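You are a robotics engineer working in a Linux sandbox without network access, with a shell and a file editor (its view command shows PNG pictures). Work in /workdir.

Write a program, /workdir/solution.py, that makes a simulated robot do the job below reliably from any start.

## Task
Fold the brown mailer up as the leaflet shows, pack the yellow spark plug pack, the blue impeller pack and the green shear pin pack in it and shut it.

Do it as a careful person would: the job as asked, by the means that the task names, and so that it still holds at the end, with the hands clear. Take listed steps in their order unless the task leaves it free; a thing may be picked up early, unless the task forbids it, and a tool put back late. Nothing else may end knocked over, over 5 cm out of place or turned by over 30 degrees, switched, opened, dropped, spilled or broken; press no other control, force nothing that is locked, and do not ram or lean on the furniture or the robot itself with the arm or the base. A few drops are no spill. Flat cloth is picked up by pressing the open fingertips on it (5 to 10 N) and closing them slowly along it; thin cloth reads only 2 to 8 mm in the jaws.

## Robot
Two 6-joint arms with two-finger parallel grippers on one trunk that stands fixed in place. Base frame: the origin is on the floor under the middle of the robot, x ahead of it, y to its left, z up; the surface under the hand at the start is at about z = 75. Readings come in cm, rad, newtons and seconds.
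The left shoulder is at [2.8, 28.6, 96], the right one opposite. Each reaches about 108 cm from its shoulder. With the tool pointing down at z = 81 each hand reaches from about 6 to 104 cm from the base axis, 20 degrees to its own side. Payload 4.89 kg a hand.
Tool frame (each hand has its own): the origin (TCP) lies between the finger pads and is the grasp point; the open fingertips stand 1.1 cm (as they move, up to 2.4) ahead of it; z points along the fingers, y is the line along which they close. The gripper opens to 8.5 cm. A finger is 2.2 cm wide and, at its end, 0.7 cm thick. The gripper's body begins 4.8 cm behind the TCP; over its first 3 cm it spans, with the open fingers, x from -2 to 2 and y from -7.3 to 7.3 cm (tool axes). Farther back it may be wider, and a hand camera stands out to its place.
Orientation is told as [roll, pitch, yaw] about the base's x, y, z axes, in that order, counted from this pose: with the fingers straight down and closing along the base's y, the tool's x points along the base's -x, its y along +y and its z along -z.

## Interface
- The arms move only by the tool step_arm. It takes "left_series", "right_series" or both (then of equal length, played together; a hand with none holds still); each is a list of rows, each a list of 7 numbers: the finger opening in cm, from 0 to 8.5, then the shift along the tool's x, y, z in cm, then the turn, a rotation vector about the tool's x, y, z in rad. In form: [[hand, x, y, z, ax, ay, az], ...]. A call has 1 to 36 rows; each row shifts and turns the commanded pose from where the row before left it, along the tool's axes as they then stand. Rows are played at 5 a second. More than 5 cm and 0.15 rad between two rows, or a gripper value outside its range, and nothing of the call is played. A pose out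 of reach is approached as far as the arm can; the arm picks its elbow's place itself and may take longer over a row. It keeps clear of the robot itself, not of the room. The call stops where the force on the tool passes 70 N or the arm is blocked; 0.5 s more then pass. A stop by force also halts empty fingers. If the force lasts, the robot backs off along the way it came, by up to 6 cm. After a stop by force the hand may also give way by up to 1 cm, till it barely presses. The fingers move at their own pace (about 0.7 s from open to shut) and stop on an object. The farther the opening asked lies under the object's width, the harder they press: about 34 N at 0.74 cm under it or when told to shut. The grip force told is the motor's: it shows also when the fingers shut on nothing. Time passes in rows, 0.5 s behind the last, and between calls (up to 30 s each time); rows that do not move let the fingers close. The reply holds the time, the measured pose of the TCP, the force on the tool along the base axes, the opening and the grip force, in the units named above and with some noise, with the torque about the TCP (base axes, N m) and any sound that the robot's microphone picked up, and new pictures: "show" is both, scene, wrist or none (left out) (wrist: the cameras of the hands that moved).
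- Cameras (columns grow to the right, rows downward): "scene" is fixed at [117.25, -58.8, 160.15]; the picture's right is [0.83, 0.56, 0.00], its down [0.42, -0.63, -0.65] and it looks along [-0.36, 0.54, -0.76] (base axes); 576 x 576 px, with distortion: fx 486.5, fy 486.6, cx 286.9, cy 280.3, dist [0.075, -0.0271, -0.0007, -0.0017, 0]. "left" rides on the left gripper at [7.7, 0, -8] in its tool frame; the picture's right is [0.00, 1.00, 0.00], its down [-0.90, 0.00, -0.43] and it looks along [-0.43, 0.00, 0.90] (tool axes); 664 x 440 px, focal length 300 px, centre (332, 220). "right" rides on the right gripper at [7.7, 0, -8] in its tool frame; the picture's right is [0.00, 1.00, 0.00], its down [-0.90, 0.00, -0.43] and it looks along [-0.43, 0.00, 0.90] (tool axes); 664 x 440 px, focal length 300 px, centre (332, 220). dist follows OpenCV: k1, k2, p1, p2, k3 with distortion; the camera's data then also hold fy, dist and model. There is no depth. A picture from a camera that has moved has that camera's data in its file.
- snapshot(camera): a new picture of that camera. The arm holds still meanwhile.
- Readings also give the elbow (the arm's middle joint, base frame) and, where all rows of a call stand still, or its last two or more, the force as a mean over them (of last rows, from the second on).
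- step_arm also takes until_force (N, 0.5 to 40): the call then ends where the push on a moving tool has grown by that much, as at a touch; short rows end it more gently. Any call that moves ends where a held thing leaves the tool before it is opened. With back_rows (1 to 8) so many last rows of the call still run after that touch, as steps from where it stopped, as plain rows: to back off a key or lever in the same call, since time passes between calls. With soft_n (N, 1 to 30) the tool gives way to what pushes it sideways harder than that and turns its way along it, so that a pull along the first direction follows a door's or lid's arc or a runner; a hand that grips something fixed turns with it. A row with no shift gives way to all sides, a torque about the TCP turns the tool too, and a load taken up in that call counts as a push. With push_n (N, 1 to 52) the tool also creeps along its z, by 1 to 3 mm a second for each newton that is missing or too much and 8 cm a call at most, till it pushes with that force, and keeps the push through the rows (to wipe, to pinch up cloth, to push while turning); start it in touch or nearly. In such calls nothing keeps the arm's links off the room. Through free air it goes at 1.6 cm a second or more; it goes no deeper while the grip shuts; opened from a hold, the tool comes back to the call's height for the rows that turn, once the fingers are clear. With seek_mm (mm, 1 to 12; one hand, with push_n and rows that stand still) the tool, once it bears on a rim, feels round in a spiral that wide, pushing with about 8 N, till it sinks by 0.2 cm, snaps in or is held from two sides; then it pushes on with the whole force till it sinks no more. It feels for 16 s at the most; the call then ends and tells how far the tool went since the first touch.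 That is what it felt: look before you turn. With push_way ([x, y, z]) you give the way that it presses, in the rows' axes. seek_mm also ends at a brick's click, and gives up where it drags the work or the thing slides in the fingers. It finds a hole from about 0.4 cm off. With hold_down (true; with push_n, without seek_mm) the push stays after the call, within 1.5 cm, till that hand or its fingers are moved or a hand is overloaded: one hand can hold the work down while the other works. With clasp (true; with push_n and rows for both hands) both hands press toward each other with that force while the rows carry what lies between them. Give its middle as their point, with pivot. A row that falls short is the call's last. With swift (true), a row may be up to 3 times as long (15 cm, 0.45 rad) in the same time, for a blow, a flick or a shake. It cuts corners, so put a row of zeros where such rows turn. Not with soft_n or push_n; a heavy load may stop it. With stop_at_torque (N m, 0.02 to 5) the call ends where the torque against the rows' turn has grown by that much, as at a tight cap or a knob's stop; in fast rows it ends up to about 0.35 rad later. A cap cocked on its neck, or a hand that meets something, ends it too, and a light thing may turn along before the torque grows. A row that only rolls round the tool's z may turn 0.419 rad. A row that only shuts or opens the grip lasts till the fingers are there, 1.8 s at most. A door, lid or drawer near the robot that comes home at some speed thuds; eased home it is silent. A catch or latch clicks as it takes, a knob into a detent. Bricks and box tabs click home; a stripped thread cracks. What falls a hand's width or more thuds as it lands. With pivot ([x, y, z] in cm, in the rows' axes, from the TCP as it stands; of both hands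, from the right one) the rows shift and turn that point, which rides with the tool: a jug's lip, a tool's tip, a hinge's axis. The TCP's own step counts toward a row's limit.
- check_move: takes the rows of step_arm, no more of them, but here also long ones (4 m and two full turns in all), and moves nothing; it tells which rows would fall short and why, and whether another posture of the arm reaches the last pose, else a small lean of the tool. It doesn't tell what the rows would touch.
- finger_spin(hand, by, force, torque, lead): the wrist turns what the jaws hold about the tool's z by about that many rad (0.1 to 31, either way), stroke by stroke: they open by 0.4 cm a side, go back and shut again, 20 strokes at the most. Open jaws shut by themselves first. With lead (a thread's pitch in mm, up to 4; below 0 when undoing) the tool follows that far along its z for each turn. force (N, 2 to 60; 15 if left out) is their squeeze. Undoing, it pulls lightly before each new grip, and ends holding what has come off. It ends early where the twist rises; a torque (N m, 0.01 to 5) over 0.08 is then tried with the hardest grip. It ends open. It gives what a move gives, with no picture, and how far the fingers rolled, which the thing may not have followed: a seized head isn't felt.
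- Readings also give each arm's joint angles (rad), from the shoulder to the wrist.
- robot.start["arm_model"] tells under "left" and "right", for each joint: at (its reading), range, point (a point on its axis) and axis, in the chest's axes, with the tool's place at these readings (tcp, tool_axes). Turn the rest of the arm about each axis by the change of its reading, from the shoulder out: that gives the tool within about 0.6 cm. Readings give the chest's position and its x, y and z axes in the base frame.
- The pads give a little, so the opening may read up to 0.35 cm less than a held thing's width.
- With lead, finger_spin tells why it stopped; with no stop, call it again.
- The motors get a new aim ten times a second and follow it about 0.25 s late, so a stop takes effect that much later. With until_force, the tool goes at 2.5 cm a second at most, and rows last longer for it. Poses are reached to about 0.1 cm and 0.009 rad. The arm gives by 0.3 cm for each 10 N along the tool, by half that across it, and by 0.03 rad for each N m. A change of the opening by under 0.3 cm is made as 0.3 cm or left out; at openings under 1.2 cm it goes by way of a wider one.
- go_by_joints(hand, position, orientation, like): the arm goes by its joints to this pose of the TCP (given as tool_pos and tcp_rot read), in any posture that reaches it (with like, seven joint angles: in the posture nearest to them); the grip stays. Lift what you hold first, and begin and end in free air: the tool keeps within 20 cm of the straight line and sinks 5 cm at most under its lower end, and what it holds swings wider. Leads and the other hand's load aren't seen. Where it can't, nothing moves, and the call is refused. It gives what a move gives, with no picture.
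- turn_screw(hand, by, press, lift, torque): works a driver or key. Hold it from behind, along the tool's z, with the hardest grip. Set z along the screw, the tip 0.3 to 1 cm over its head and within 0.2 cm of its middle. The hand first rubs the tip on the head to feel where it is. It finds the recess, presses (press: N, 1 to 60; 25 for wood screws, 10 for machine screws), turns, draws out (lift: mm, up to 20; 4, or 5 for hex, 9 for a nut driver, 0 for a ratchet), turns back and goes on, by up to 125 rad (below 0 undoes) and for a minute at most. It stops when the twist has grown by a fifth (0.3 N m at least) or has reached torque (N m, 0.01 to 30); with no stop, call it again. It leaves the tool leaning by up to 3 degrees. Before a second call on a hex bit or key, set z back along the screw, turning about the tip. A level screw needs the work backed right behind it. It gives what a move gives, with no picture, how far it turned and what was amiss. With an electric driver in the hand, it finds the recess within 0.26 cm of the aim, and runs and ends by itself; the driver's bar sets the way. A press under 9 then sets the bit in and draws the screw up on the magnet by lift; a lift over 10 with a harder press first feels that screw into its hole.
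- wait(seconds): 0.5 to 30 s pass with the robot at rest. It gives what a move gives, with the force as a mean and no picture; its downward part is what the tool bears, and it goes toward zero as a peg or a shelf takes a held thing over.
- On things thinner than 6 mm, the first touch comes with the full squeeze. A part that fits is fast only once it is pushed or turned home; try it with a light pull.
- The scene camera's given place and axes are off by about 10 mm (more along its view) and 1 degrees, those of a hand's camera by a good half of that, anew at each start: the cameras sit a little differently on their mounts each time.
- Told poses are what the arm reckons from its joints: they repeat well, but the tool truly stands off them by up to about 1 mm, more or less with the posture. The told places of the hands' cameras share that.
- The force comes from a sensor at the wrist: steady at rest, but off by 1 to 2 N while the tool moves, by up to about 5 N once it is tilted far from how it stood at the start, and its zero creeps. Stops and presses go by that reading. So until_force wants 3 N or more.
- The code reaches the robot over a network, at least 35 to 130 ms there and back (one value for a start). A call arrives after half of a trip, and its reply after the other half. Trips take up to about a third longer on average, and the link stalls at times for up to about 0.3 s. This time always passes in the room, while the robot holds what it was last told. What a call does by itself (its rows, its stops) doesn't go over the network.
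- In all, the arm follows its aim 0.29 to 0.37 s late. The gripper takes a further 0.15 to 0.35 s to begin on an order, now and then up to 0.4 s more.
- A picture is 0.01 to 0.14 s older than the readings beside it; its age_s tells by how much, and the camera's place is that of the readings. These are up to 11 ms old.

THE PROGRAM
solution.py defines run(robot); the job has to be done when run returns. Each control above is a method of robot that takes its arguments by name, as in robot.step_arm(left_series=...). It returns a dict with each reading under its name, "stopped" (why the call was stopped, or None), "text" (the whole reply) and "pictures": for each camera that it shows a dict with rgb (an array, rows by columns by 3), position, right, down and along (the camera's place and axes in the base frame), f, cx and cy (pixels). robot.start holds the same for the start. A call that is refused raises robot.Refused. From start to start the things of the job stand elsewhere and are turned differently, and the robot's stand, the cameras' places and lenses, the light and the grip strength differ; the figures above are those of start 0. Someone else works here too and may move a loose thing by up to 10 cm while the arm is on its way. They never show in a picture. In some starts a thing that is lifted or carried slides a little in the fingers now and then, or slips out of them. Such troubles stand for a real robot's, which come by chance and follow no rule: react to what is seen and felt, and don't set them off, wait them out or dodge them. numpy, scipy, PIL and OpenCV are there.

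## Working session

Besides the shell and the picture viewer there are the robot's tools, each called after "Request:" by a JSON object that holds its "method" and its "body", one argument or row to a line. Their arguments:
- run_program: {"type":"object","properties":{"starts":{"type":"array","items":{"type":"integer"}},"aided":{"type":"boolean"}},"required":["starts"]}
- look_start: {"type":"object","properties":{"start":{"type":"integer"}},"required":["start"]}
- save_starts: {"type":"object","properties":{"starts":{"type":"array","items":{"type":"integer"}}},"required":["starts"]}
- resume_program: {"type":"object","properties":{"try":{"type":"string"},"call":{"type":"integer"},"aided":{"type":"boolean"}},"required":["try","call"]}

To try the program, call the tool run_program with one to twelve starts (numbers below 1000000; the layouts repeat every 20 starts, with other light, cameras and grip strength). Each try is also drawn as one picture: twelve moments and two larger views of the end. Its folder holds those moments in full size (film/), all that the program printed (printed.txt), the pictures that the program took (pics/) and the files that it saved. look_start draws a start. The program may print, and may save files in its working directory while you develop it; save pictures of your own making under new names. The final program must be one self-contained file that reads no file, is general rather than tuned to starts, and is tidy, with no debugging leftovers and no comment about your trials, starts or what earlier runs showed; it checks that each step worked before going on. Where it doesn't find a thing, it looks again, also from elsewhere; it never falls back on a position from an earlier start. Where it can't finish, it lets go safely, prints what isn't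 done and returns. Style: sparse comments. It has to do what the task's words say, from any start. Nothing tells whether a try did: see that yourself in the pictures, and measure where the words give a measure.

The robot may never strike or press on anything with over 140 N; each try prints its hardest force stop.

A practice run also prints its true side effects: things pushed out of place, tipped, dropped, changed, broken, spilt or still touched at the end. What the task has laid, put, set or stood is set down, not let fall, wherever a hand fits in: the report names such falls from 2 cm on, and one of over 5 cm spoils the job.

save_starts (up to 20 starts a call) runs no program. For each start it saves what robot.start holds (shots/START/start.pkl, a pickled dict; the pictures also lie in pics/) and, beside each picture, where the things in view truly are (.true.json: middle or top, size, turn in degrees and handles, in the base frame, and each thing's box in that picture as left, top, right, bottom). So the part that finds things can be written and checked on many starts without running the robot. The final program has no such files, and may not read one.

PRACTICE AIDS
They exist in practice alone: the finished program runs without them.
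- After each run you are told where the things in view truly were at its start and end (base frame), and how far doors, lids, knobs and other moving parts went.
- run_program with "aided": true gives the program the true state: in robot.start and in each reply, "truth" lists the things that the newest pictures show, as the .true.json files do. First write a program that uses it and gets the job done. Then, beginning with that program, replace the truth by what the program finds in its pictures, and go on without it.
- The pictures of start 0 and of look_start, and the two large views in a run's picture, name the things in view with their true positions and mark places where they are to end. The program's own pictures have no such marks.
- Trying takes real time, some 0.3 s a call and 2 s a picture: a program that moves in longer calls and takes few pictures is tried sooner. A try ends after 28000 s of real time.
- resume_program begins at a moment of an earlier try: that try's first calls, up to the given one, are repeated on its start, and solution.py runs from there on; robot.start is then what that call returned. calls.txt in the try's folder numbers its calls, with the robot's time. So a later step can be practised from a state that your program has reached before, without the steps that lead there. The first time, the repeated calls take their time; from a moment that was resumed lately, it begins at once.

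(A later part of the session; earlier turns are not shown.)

View /workdir/v/s0.png

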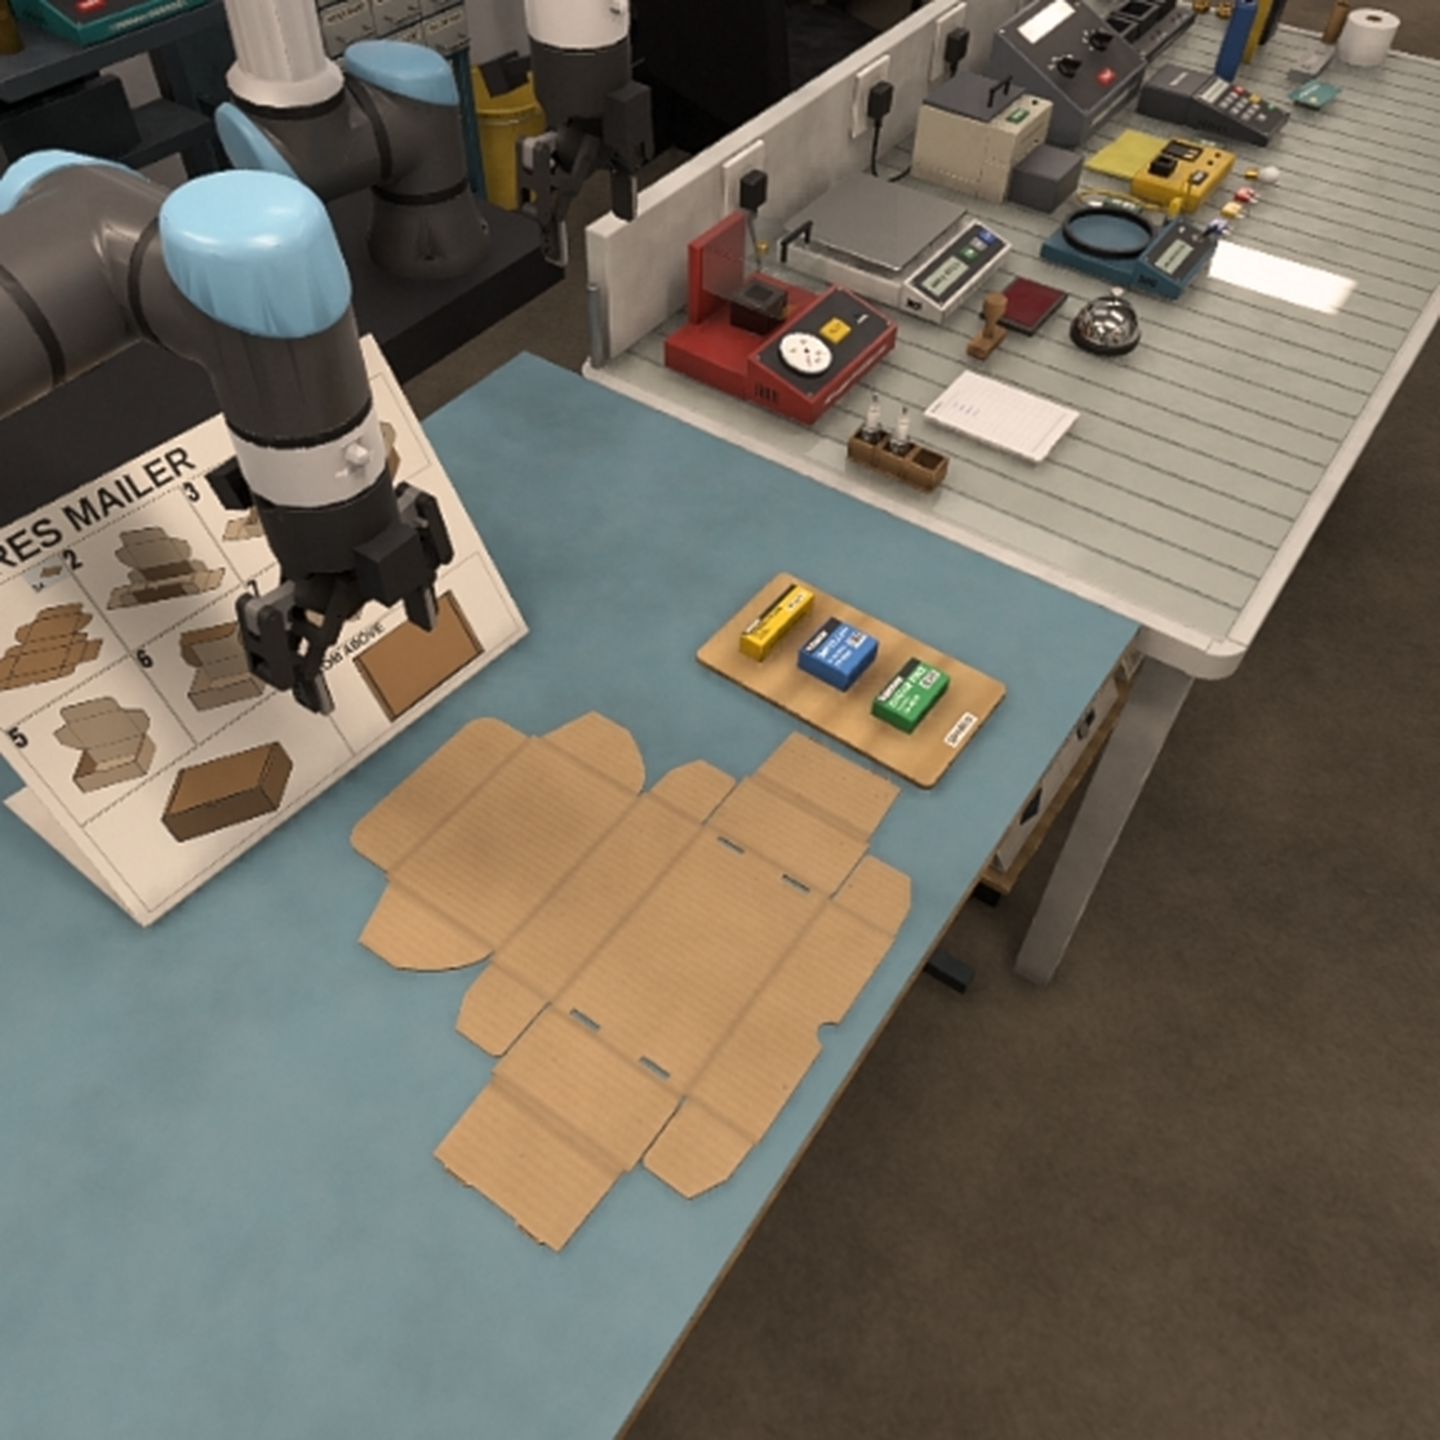

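View /workdir/v/scenes0.png

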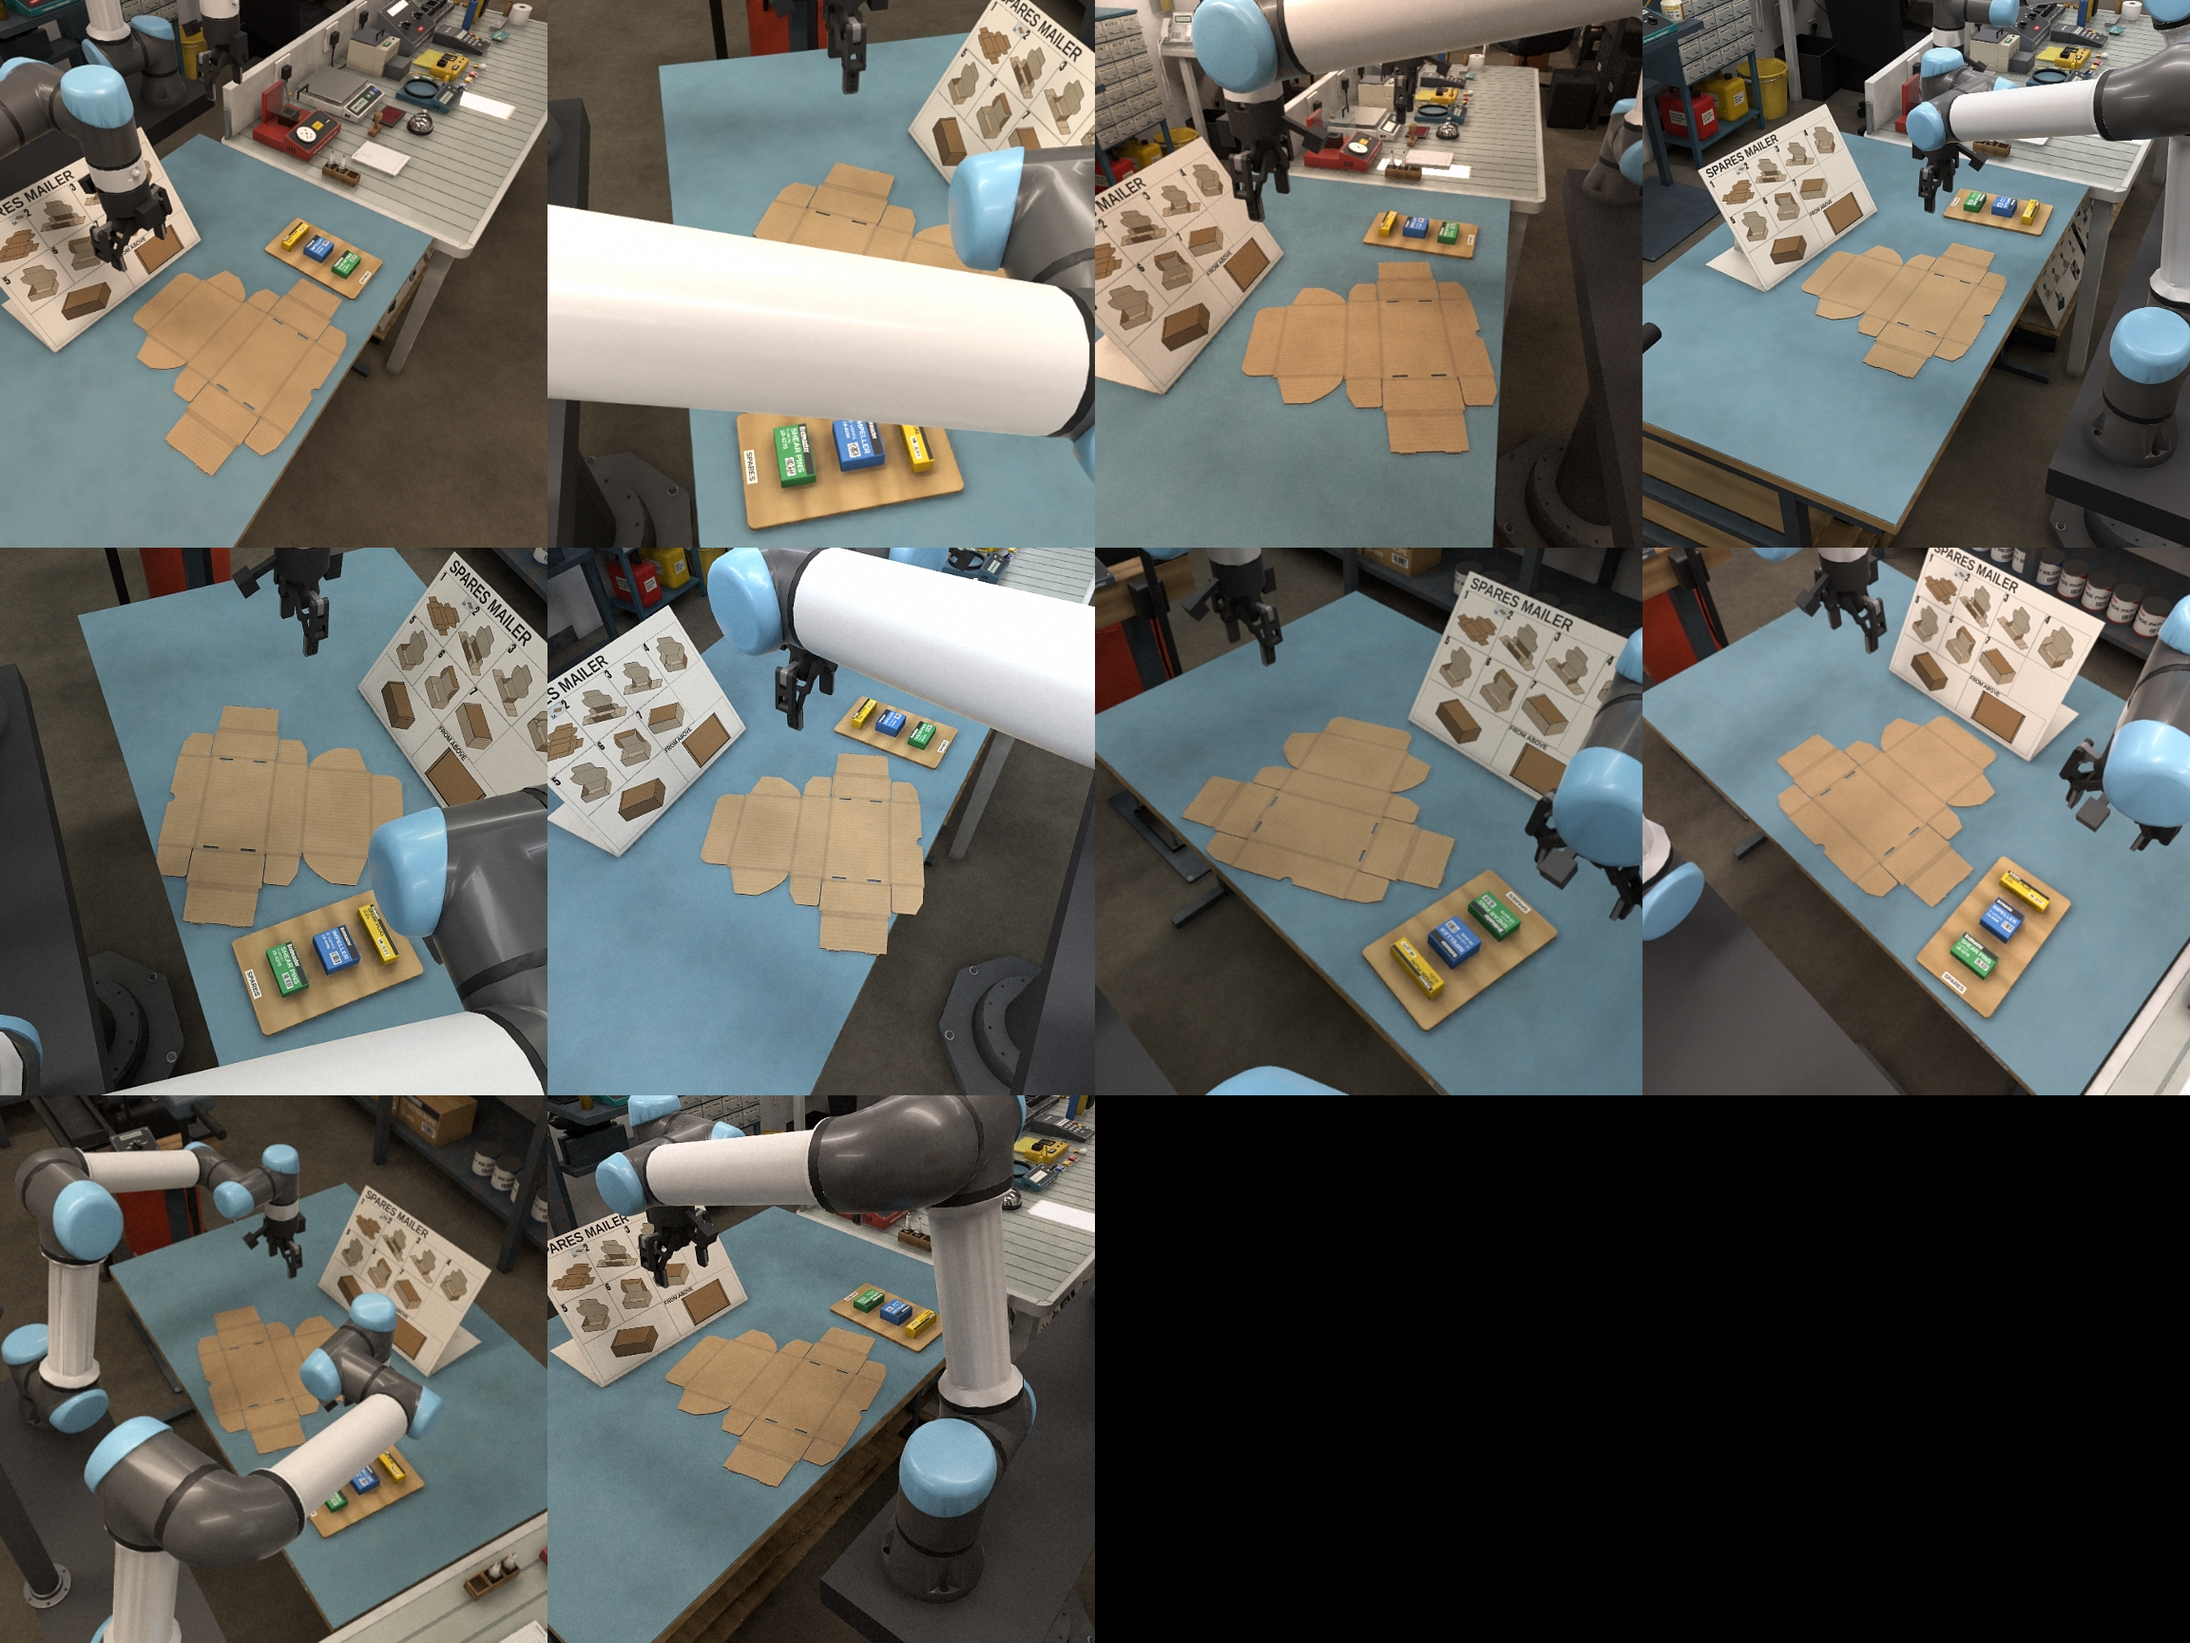

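View /workdir/v/scenes1.png

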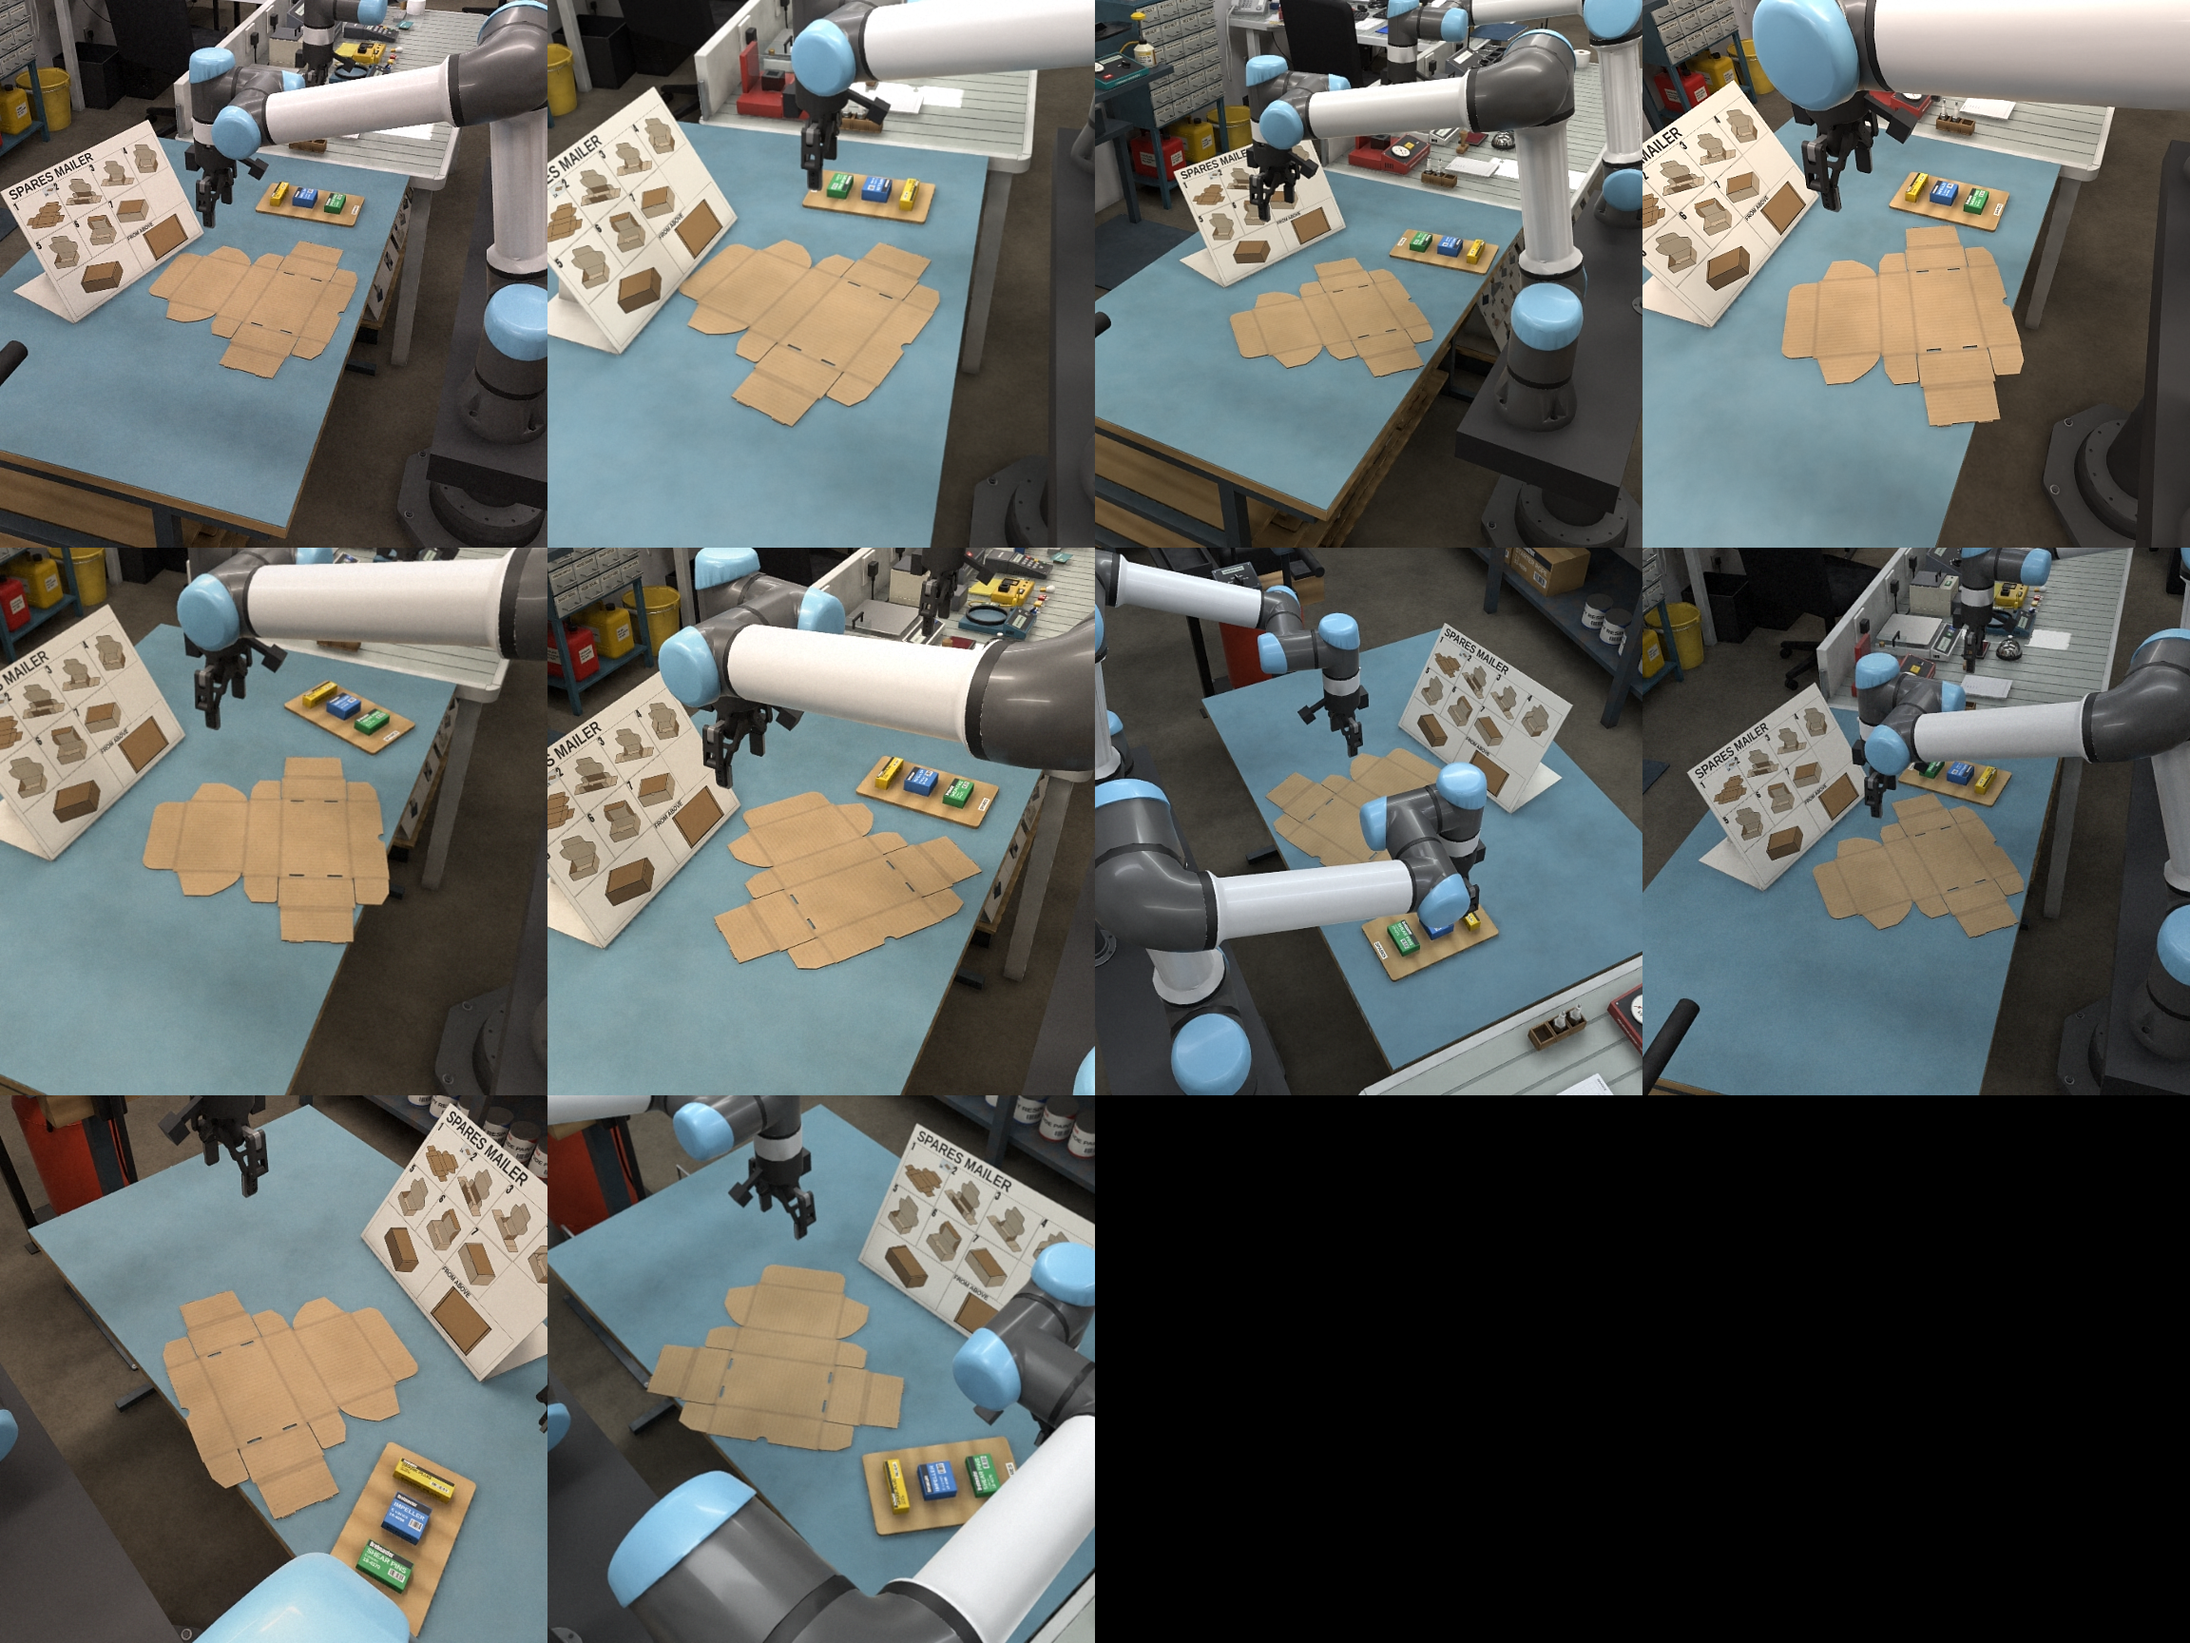

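```bash
cd /workdir; cat > tab.py <<'E'
import json,pickle,numpy as np
for i in range(20):
    T={}
    for c in ['scene','left','right']:
        for t in json.load(open(f'shots/{i}/pics/000_{c}.true.json'))['things']: T[t['name']]=t
    s=pickle.load(open(f'shots/{i}/start.pkl','rb'))
    def g(n):
        t=T.get(n)
        return '-' if t is None else f"{t['centre']} {t.get('yaw')}"
    m=T.get('brown mailer')
    print(i,'M',g('brown mailer'),m and m['size'],'lid',T.get('brown mailer lid',{}).get('centre'),'L',g('mailer leaflet'),'Y',g('yellow spark plug pack'),'B',g('blue impeller pack'),'G',g('green shear pin pack'))
    print('    ',s['left_tool_pos'],s['right_tool_pos'],s['left_tcp_rot'],s['right_tcp_rot'],s['chest position'],s['pictures']['scene']['position'],s['pictures']['scene']['f'],s['pictures']['left']['f'],s['pictures']['right']['f'], [T[n]['size'] for n in T if 'pack' in n][:3])
E
python3 tab.py
python3 -c "
from PIL import Image
im=Image.open('shots/7/pics/000_scene.png').crop((250,0,500,240)); im.resize((1500,1440),Image.LANCZOS).save('v/leaf.png')
"
```

```text
0 M [89.5, -18.2, 75.1] 90.0 [20.6, 12.3, 0.3] lid [71.1, -18.2, 75.1] L [45.4, -19.7, 88.3] 86.0 Y [76.0, 14.5, 77.1] 88.0 B [83.0, 14.3, 77.2] 88.0 G [91.0, 14.0, 76.9] 88.0
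     [53.45, 16.95, 108.62] [68.5, -25.55, 102.34] [0.0, -0.002, 0.0] [0.0, 0.0, 0.0] [-0.02, 0.01, 95.99] [117.25 -58.8  160.15] 486.5 300.5 300.5 [[9.0, 2.6, 2.4], [5.6, 5.4, 2.6], [7.0, 4.2, 2.0]]
1 M [53.2, 9.5, 75.2] -122.0 [20.6, 12.3, 0.3] lid None L - Y [57.8, -24.2, 77.1] -91.0 B [50.8, -24.1, 77.2] -91.0 G [42.8, -23.9, 76.9] -91.0
     [57.85, 17.85, 103.57] [68.81, -34.95, 99.35] [0.0, 0.0, 0.0] [-0.004, -0.002, 0.0] [-0.0, 0.01, 96.0] [ 37.85 -63.62 153.83] 709.0 300.5 300.5 [[9.0, 2.6, 2.4], [5.6, 5.4, 2.6], [7.0, 4.2, 2.0]]
2 M [46.3, 17.7, 75.1] -74.0 [20.6, 12.3, 0.3] lid [64.0, 22.9, 75.1] L [91.1, 19.5, 88.3] -93.0 Y [59.5, -17.5, 77.1] -91.0 B [52.5, -17.4, 77.2] -91.0 G [44.5, -17.2, 76.9] -91.0
     [68.35, 23.28, 103.19] [57.97, -26.83, 101.57] [0.0, 0.0, -0.002] [0.0, 0.0, -0.002] [-0.01, -0.0, 96.01] [ 36.04  81.72 135.81] 485.6 300.5 300.5 [[9.0, 2.6, 2.4], [5.6, 5.4, 2.6], [7.0, 4.2, 2.0]]
3 M [52.9, 18.7, 75.1] -90.0 [20.6, 12.3, 0.3] lid [71.4, 18.8, 75.1] L - Y [45.0, -23.7, 77.1] 94.0 B [51.9, -23.2, 77.2] 94.0 G [59.9, -22.6, 76.9] 94.0
     [53.84, 15.6, 100.45] [69.74, -24.95, 102.01] [0.0, 0.0, 0.0] [0.0, 0.0, 0.0] [0.03, -0.01, 95.99] [  1.77 135.41 178.33] 777.3 300.5 300.5 [[9.0, 2.6, 2.4], [5.6, 5.4, 2.6], [7.0, 4.2, 2.0]]
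4 M [47.2, 10.4, 75.1] -117.0 [20.6, 12.3, 0.3] lid [63.7, 2.1, 75.1] L - Y [59.1, -21.8, 77.1] -90.0 B [52.1, -21.8, 77.2] -90.0 G [44.1, -21.7, 76.9] -90.0
     [61.7, 18.6, 103.25] [60.35, -34.89, 103.44] [0.0, 0.0, -0.002] [-0.002, 0.0, -0.002] [-0.01, 0.01, 96.01] [ 30.81 -45.35 161.33] 591.5 300.5 300.5 [[9.0, 2.6, 2.4], [5.6, 5.4, 2.6], [7.0, 4.2, 2.0]]
5 M [53.8, 8.4, 75.1] -66.0 [20.6, 12.3, 0.3] lid [70.7, 15.8, 75.1] L - Y [68.4, -24.3, 77.1] -91.0 B [61.4, -24.1, 77.2] -91.0 G [53.4, -24.0, 76.9] -91.0
     [61.87, 12.32, 107.62] [64.64, -39.06, 98.67] [0.0, 0.0, 0.0] [0.0, 0.0, 0.0] [0.01, -0.01, 95.99] [ 33.74  60.6  150.69] 492.5 300.5 300.5 [[9.0, 2.6, 2.4], [5.6, 5.4, 2.6], [7.0, 4.2, 2.0]]
6 M [57.8, 31.9, 75.1] -64.0 [20.6, 12.3, 0.3] lid [74.4, 40.0, 75.1] L - Y [49.5, 0.7, 77.1] 81.0 B [56.4, -0.3, 77.2] 81.0 G [64.3, -1.5, 76.9] 81.0
     [62.53, 50.86, 100.64] [58.94, -13.11, 101.47] [0.0, 0.0, 0.0] [0.0, 0.0, 0.0] [-0.0, -0.02, 96.01] [ 13.27 -26.06 156.92] 657.1 300.5 300.5 [[9.0, 2.6, 2.4], [5.6, 5.4, 2.6], [7.0, 4.2, 2.0]]
7 M [47.7, 26.1, 75.1] -92.0 [20.6, 12.3, 0.3] lid [66.1, 25.4, 75.1] L [89.5, 31.8, 88.3] -89.0 Y [54.3, -7.5, 77.1] -86.0 B [47.3, -8.0, 77.2] -86.0 G [39.3, -8.5, 76.9] -86.0
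     [59.98, 40.09, 103.17] [54.38, -13.68, 107.12] [0.0, 0.0, 0.0] [0.002, -0.002, -0.002] [0.0, -0.01, 95.99] [ 10.38 -21.99 162.56] 553.0 300.5 300.5 [[9.0, 2.6, 2.4], [5.6, 5.4, 2.6], [7.0, 4.2, 2.0]]
8 M [52.8, 30.9, 75.1] -103.0 [20.6, 12.3, 0.3] lid [70.8, 26.6, 75.1] L - Y [65.0, -8.4, 77.1] -90.0 B [58.0, -8.4, 77.2] -90.0 G [50.0, -8.5, 76.9] -90.0
     [65.97, 40.41, 98.38] [55.24, -9.14, 101.32] [0.0, 0.001, -0.003] [0.0, 0.0, -0.002] [-0.01, -0.01, 96.0] [  0.26 -76.76 213.23] 777.3 300.5 300.5 [[9.0, 2.6, 2.4], [5.6, 5.4, 2.6], [7.0, 4.2, 2.0]]
9 M [45.9, 22.9, 75.1] -77.0 [20.6, 12.3, 0.3] lid [63.8, 27.2, 75.1] L [89.6, 26.5, 88.3] -91.0 Y [39.9, -10.3, 77.1] 88.0 B [46.9, -10.5, 77.2] 88.0 G [54.9, -10.8, 76.9] 88.0
     [65.39, 33.93, 102.51] [55.22, -9.76, 100.39] [0.0, 0.0, 0.0] [0.0, 0.0, -0.002] [-0.02, 0.01, 95.99] [-15.72  93.38 162.65] 647.7 300.5 300.5 [[9.0, 2.6, 2.4], [5.6, 5.4, 2.6], [7.0, 4.2, 2.0]]
10 M [51.6, 18.5, 75.1] -94.0 [20.6, 12.3, 0.3] lid [70.0, 17.4, 75.1] L - Y [66.2, -22.4, 77.1] -89.0 B [59.2, -22.5, 77.2] -89.0 G [51.2, -22.6, 76.9] -89.0
     [62.48, 29.08, 102.34] [60.5, -34.69, 99.24] [0.0, 0.0, 0.0] [0.0, 0.0, -0.004] [-0.0, -0.01, 96.01] [ 16.63 139.26 174.35] 777.3 300.5 300.5 [[9.0, 2.6, 2.4], [5.6, 5.4, 2.6], [7.0, 4.2, 2.0]]
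11 M [50.6, 16.4, 75.1] -108.0 [20.6, 12.3, 0.3] lid [68.1, 10.7, 75.1] L - Y [45.3, -23.4, 77.1] 89.0 B [52.3, -23.5, 77.2] 89.0 G [60.3, -23.7, 76.9] 89.0
     [54.22, 14.27, 103.58] [59.06, -26.78, 104.98] [0.0, 0.0, -0.002] [0.0, 0.0, -0.002] [-0.04, -0.01, 96.0] [ 30.24 105.57 158.37] 762.5 300.5 300.5 [[9.0, 2.6, 2.4], [5.6, 5.4, 2.6], [7.0, 4.2, 2.0]]
12 M [51.5, 23.4, 75.1] -44.0 [20.6, 12.3, 0.3] lid [64.3, 36.7, 75.1] L - Y [36.2, -10.9, 77.1] 95.0 B [43.2, -10.3, 77.2] 95.0 G [51.2, -9.5, 76.9] 95.0
     [63.77, 37.29, 105.9] [63.19, -21.73, 105.74] [0.0, 0.0, 0.0] [0.0, 0.002, -0.004] [0.0, 0.01, 96.01] [-14.17 148.79 174.82] 777.3 300.5 300.5 [[9.0, 2.6, 2.4], [5.6, 5.4, 2.6], [7.0, 4.2, 2.0]]
13 M [52.8, 14.6, 75.1] -63.0 [20.6, 12.3, 0.3] lid [69.2, 23.1, 75.1] L - Y [71.2, -16.8, 77.1] -89.0 B [64.2, -16.9, 77.2] -89.0 G [56.2, -17.1, 76.9] -89.0
     [63.84, 25.12, 108.14] [67.67, -23.73, 99.6] [0.0, 0.0, -0.002] [0.0, 0.0, -0.002] [0.02, -0.01, 95.98] [ 36.47  69.86 144.64] 488.5 300.5 300.5 [[9.0, 2.6, 2.4], [5.6, 5.4, 2.6], [7.0, 4.2, 2.0]]
14 M [53.4, 14.7, 75.1] -69.0 [20.6, 12.3, 0.3] lid [70.6, 21.3, 75.1] L - Y [67.8, -27.5, 77.1] -112.0 B [61.3, -24.9, 77.2] -112.0 G [53.9, -21.9, 76.9] -112.0
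     [66.99, 20.35, 102.99] [52.86, -29.43, 101.47] [0.0, 0.0, 0.0] [0.0, 0.0, 0.0] [-0.0, 0.0, 96.01] [ 25.66  99.94 161.19] 725.3 300.5 300.5 [[9.0, 2.6, 2.4], [5.6, 5.4, 2.6], [7.0, 4.2, 2.0]]
15 M [51.5, 4.6, 75.1] -127.0 [20.6, 12.3, 0.3] lid [66.2, -6.5, 75.1] L [91.4, 12.4, 88.3] -90.0 Y [58.4, -30.0, 77.1] -91.0 B [51.4, -29.9, 77.2] -91.0 G [43.4, -29.7, 76.9] -91.0
     [64.55, 16.59, 105.44] [53.75, -36.32, 108.69] [0.0, 0.002, 0.0] [0.0, -0.002, 0.0] [-0.0, 0.01, 96.0] [ 16.04  92.16 164.62] 777.3 300.5 300.5 [[9.0, 2.6, 2.4], [5.6, 5.4, 2.6], [7.0, 4.2, 2.0]]
16 M [53.3, 10.0, 75.1] -65.0 [20.6, 12.3, 0.3] lid [70.0, 17.8, 75.1] L - Y [65.0, -23.7, 77.1] -89.0 B [58.0, -23.8, 77.2] -89.0 G [50.0, -23.9, 76.9] -89.0
     [54.28, 14.1, 100.78] [53.14, -33.43, 103.41] [0.0, 0.0, 0.0] [0.0, 0.0, 0.002] [-0.0, 0.0, 96.0] [  7.62 -98.04 213.23] 777.3 300.5 300.5 [[9.0, 2.6, 2.4], [5.6, 5.4, 2.6], [7.0, 4.2, 2.0]]
17 M [54.2, 7.0, 75.1] -53.0 [20.6, 12.3, 0.3] lid [68.9, 18.1, 75.1] L - Y [51.6, -21.2, 77.1] 81.0 B [58.5, -22.3, 77.2] 81.0 G [66.4, -23.6, 76.9] 81.0
     [64.62, 19.47, 99.76] [58.43, -34.06, 103.33] [0.0, 0.0, -0.002] [-0.001, -0.002, 0.002] [-0.01, -0.0, 95.98] [ 25.81 127.61 189.04] 777.3 300.5 300.5 [[9.0, 2.6, 2.4], [5.6, 5.4, 2.6], [7.0, 4.2, 2.0]]
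18 M [48.0, 20.0, 75.1] -105.0 [20.6, 12.3, 0.3] lid None L - Y [58.1, -11.2, 77.1] -69.0 B [51.6, -13.7, 77.2] -69.0 G [44.1, -16.6, 76.9] -69.0
     [55.87, 33.88, 108.76] [63.86, -24.03, 99.98] [0.0, 0.0, -0.002] [0.0, 0.0, -0.002] [0.01, -0.02, 96.01] [ 15.92 -25.63 160.62] 608.6 300.5 300.5 [[9.0, 2.6, 2.4], [5.6, 5.4, 2.6], [7.0, 4.2, 2.0]]
19 M [46.5, 17.9, 75.1] -52.0 [20.6, 12.3, 0.3] lid [60.9, 29.4, 75.1] L - Y [47.6, -12.5, 77.1] 57.0 B [53.4, -16.3, 77.2] 57.0 G [60.1, -20.7, 76.9] 57.0
     [59.26, 29.36, 101.33] [55.93, -23.92, 104.27] [0.0, 0.0, 0.0] [0.0, 0.0, -0.001] [0.0, -0.0, 96.01] [  1.3  -47.57 189.94] 777.3 300.5 300.5 [[9.0, 2.6, 2.4], [5.6, 5.4, 2.6], [7.0, 4.2, 2.0]]
```

View /workdir/v/leaf.png

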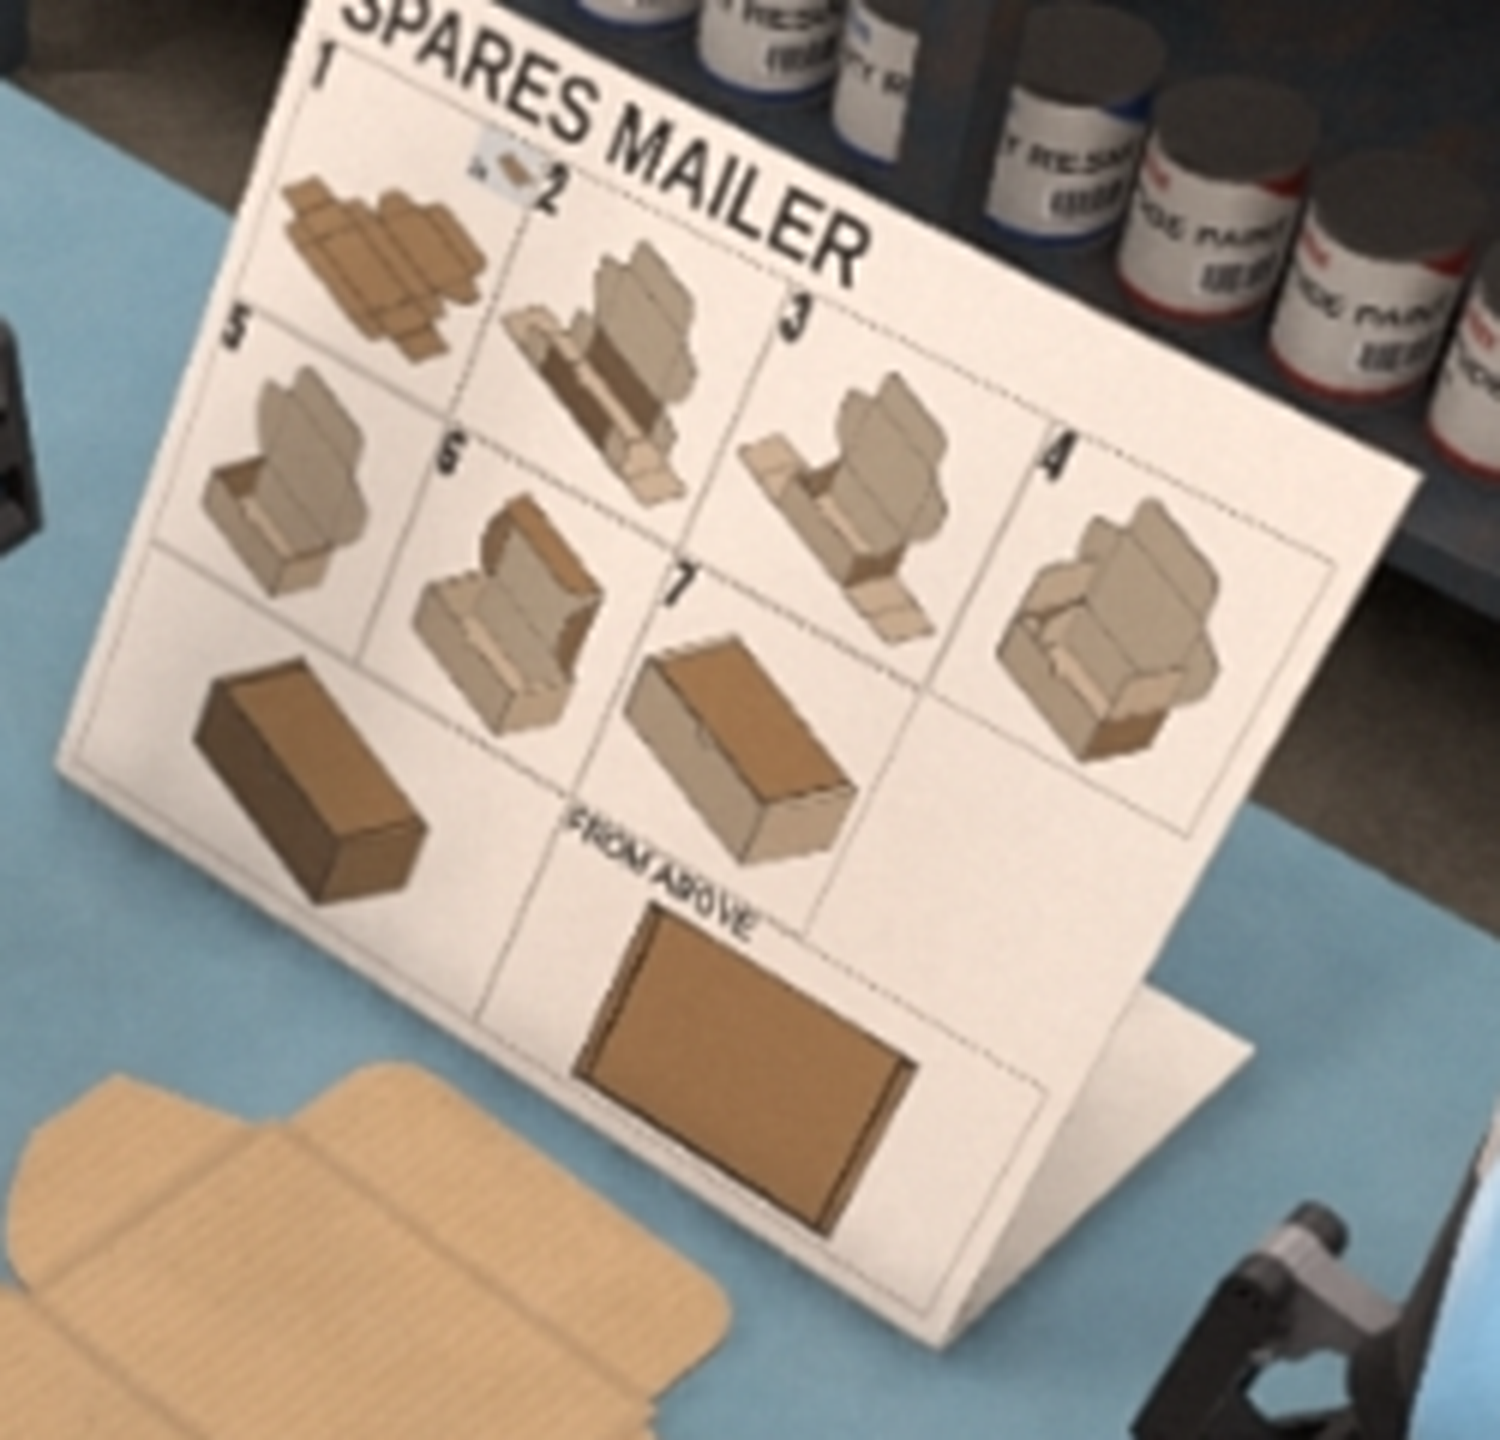

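```bash
cd /workdir; cat > tab2.py <<'E'
import json,pickle,numpy as np,collections
acc=collections.defaultdict(list)
for i in range(20):
    T={}
    for c in ['scene','left','right']:
        for t in json.load(open(f'shots/{i}/pics/000_{c}.true.json'))['things']: T[t['name']]=t
    m=T['brown mailer']; c=np.array(m['centre'])
    ax=[t for n,t in T.items() if n in('brown mailer lid','brown mailer back wall','brown mailer tuck flap')]
    a=np.radians(m['yaw'])
    if ax: a=np.arctan2(ax[0]['axis'][1],ax[0]['axis'][0])
    R=np.array([[np.cos(a),-np.sin(a),0],[np.sin(a),np.cos(a),0],[0,0,1]])
    for n,t in T.items():
        if 'pivot' in t:
            acc[n].append(np.r_[R.T@(t['centre']-c),R.T@(t['pivot']-c),R.T@t['axis'],t['now'],t['shut_open']])
        elif n not in('brown mailer',) and i<3: print(i,n,t)
np.set_printoptions(precision=2,suppress=True,linewidth=200)
for n,v in sorted(acc.items()): print(n,len(v),np.mean(v,0),np.abs(np.array(v)[:,9]).max())
E
python3 tab2.py; pip list 2>/dev/null | head -50
```

```text
0 yellow spark plug pack {'name': 'yellow spark plug pack', 'centre': [76.0, 14.5, 77.1], 'size': [9.0, 2.6, 2.4], 'yaw': 88.0, 'tilt': 0, 'foot_top_z': [75.9, 78.3], 'box': [620, 198, 664, 226]}
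0 brown mailer inside {'name': 'brown mailer inside', 'top': [89.1, -18.2, 75.3], 'size': [16.2, 9.6], 'yaw': 90.0}
0 blue impeller pack {'name': 'blue impeller pack', 'centre': [83.0, 14.3, 77.2], 'size': [5.6, 5.4, 2.6], 'yaw': 88.0, 'tilt': 0, 'foot_top_z': [75.9, 78.5], 'box': [606, 239, 664, 285]}
0 green shear pin pack {'name': 'green shear pin pack', 'centre': [91.0, 14.0, 76.9], 'size': [7.0, 4.2, 2.0], 'yaw': 88.0, 'tilt': 0, 'foot_top_z': [75.9, 77.9], 'box': [581, 292, 653, 325]}
0 mailer leaflet {'name': 'mailer leaflet', 'centre': [45.4, -19.7, 88.3], 'size': [42.0, 19.3, 26.5], 'yaw': 86.0, 'tilt': 0, 'foot_top_z': [75.0, 101.5], 'box': [265, 0, 633, 22]}
1 yellow spark plug pack {'name': 'yellow spark plug pack', 'centre': [57.8, -24.2, 77.1], 'size': [9.0, 2.6, 2.4], 'yaw': -91.0, 'tilt': 0, 'foot_top_z': [75.9, 78.3], 'box': [407, 6, 530, 48]}
1 brown mailer inside {'name': 'brown mailer inside', 'top': [53.5, 9.3, 75.3], 'size': [16.2, 9.6], 'yaw': -122.0}
1 blue impeller pack {'name': 'blue impeller pack', 'centre': [50.8, -24.1, 77.2], 'size': [5.6, 5.4, 2.6], 'yaw': -91.0, 'tilt': 0, 'foot_top_z': [75.9, 78.5]}
1 green shear pin pack {'name': 'green shear pin pack', 'centre': [42.8, -23.9, 76.9], 'size': [7.0, 4.2, 2.0], 'yaw': -91.0, 'tilt': 0, 'foot_top_z': [75.9, 77.9]}
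1 used spark plug {'name': 'used spark plug', 'centre': [62.4, -54.5, 79.4], 'size': [2.4, 2.1, 8.1], 'yaw': 180.0, 'tilt': 0, 'foot_top_z': [75.4, 83.5], 'box': [66, 75, 136, 105]}
1 spark plug block {'name': 'spark plug block', 'centre': [62.4, -54.5, 76.5], 'size': [10.8, 3.6, 3.0], 'yaw': 180.0, 'tilt': 0, 'foot_top_z': [75.0, 78.0], 'box': [77, 18, 169, 150]}
1 spares board {'name': 'spares board', 'centre': [49.3, -24.1, 75.4], 'size': [15.0, 26.0, 0.9], 'yaw': -91.0, 'tilt': 0, 'foot_top_z': [75.0, 75.9], 'box': [370, 0, 553, 87]}
2 yellow spark plug pack {'name': 'yellow spark plug pack', 'centre': [59.5, -17.5, 77.1], 'size': [9.0, 2.6, 2.4], 'yaw': -91.0, 'tilt': 0, 'foot_top_z': [75.9, 78.3], 'box': [371, 157, 459, 187]}
2 brown mailer inside {'name': 'brown mailer inside', 'top': [46.6, 17.8, 75.3], 'size': [16.2, 9.6], 'yaw': -74.0}
2 blue impeller pack {'name': 'blue impeller pack', 'centre': [52.5, -17.4, 77.2], 'size': [5.6, 5.4, 2.6], 'yaw': -91.0, 'tilt': 0, 'foot_top_z': [75.9, 78.5], 'box': [390, 75, 460, 135]}
2 green shear pin pack {'name': 'green shear pin pack', 'centre': [44.5, -17.2, 76.9], 'size': [7.0, 4.2, 2.0], 'yaw': -91.0, 'tilt': 0, 'foot_top_z': [75.9, 77.9], 'box': [393, 0, 480, 40]}
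2 spares board {'name': 'spares board', 'centre': [51.0, -17.3, 75.4], 'size': [15.0, 26.0, 0.9], 'yaw': -91.0, 'tilt': 0, 'foot_top_z': [75.0, 75.9], 'box': [344, 0, 514, 206]}
2 mailer leaflet {'name': 'mailer leaflet', 'centre': [91.1, 19.5, 88.3], 'size': [42.0, 19.3, 26.5], 'yaw': -93.0, 'tilt': 0, 'foot_top_z': [75.0, 101.5], 'box': [497, 307, 664, 428]}
2 used spark plug {'name': 'used spark plug', 'centre': [66.0, -49.5, 79.4], 'size': [2.4, 2.1, 8.1], 'yaw': 180.0, 'tilt': 0, 'foot_top_z': [75.4, 83.5], 'box': [103, 215, 149, 252]}
brown mailer back wall 20 [-0.    9.31  0.    0.    6.15  0.    1.    0.    0.    0.   90.    0.  ] 0.0
brown mailer front wall 7 [-0.01 -9.26  0.   -0.   -6.14  0.   -1.   -0.    0.    0.   90.    0.  ] 0.0
brown mailer left back ear 20 [-12.74   9.17   0.    -9.99   9.37   0.    -0.     1.     0.     0.    90.     0.  ] 0.0
brown mailer left front ear 7 [-12.74  -9.17   0.    -9.98  -9.35   0.     0.     1.     0.     0.    90.     0.  ] 0.0
brown mailer left inner wall 10 [-20.41  -0.01   0.   -17.32  -0.     0.     0.     1.     0.     0.    90.     0.  ] 0.0
brown mailer left lid wing 16 [-11.52  18.53   0.    -9.21  18.28   0.     0.     1.     0.     0.    90.     0.  ] 0.0
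brown mailer left outer wall 17 [-13.5    0.     0.   -10.33   0.01   0.    -0.     1.     0.     0.    90.     0.  ] 0.0
brown mailer left wall top 13 [-17.     0.     0.   -16.63   0.01   0.     0.     1.     0.     0.    90.     0.  ] 0.0
brown mailer lid 18 [-0.01 18.44  0.   -0.01 12.44  0.    1.   -0.    0.    0.   90.    0.  ] 0.0
brown mailer right back ear 10 [12.74  9.17  0.    9.98  9.37  0.    0.   -1.    0.    0.   90.    0.  ] 0.0
brown mailer right front ear 2 [12.74 -9.21  0.   10.   -9.38  0.    0.   -1.    0.    0.   90.    0.  ] 0.0
brown mailer right inner wall 3 [20.41  0.01  0.   17.28  0.01  0.    0.   -1.    0.    0.   90.    0.  ] 0.0
brown mailer right lid wing 9 [11.53 18.54  0.    9.19 18.25  0.    0.   -1.    0.    0.   90.    0.  ] 0.0
brown mailer right outer wall 7 [13.51  0.    0.   10.35  0.    0.    0.   -1.    0.    0.   90.    0.  ] 0.0
brown mailer right wall top 4 [16.96  0.02  0.   16.64  0.03  0.    0.   -1.    0.    0.   90.    0.  ] 0.0
brown mailer tuck flap 11 [-0.   27.22  0.    0.   24.42  0.    1.    0.    0.    0.   90.    0.  ] 0.0
```

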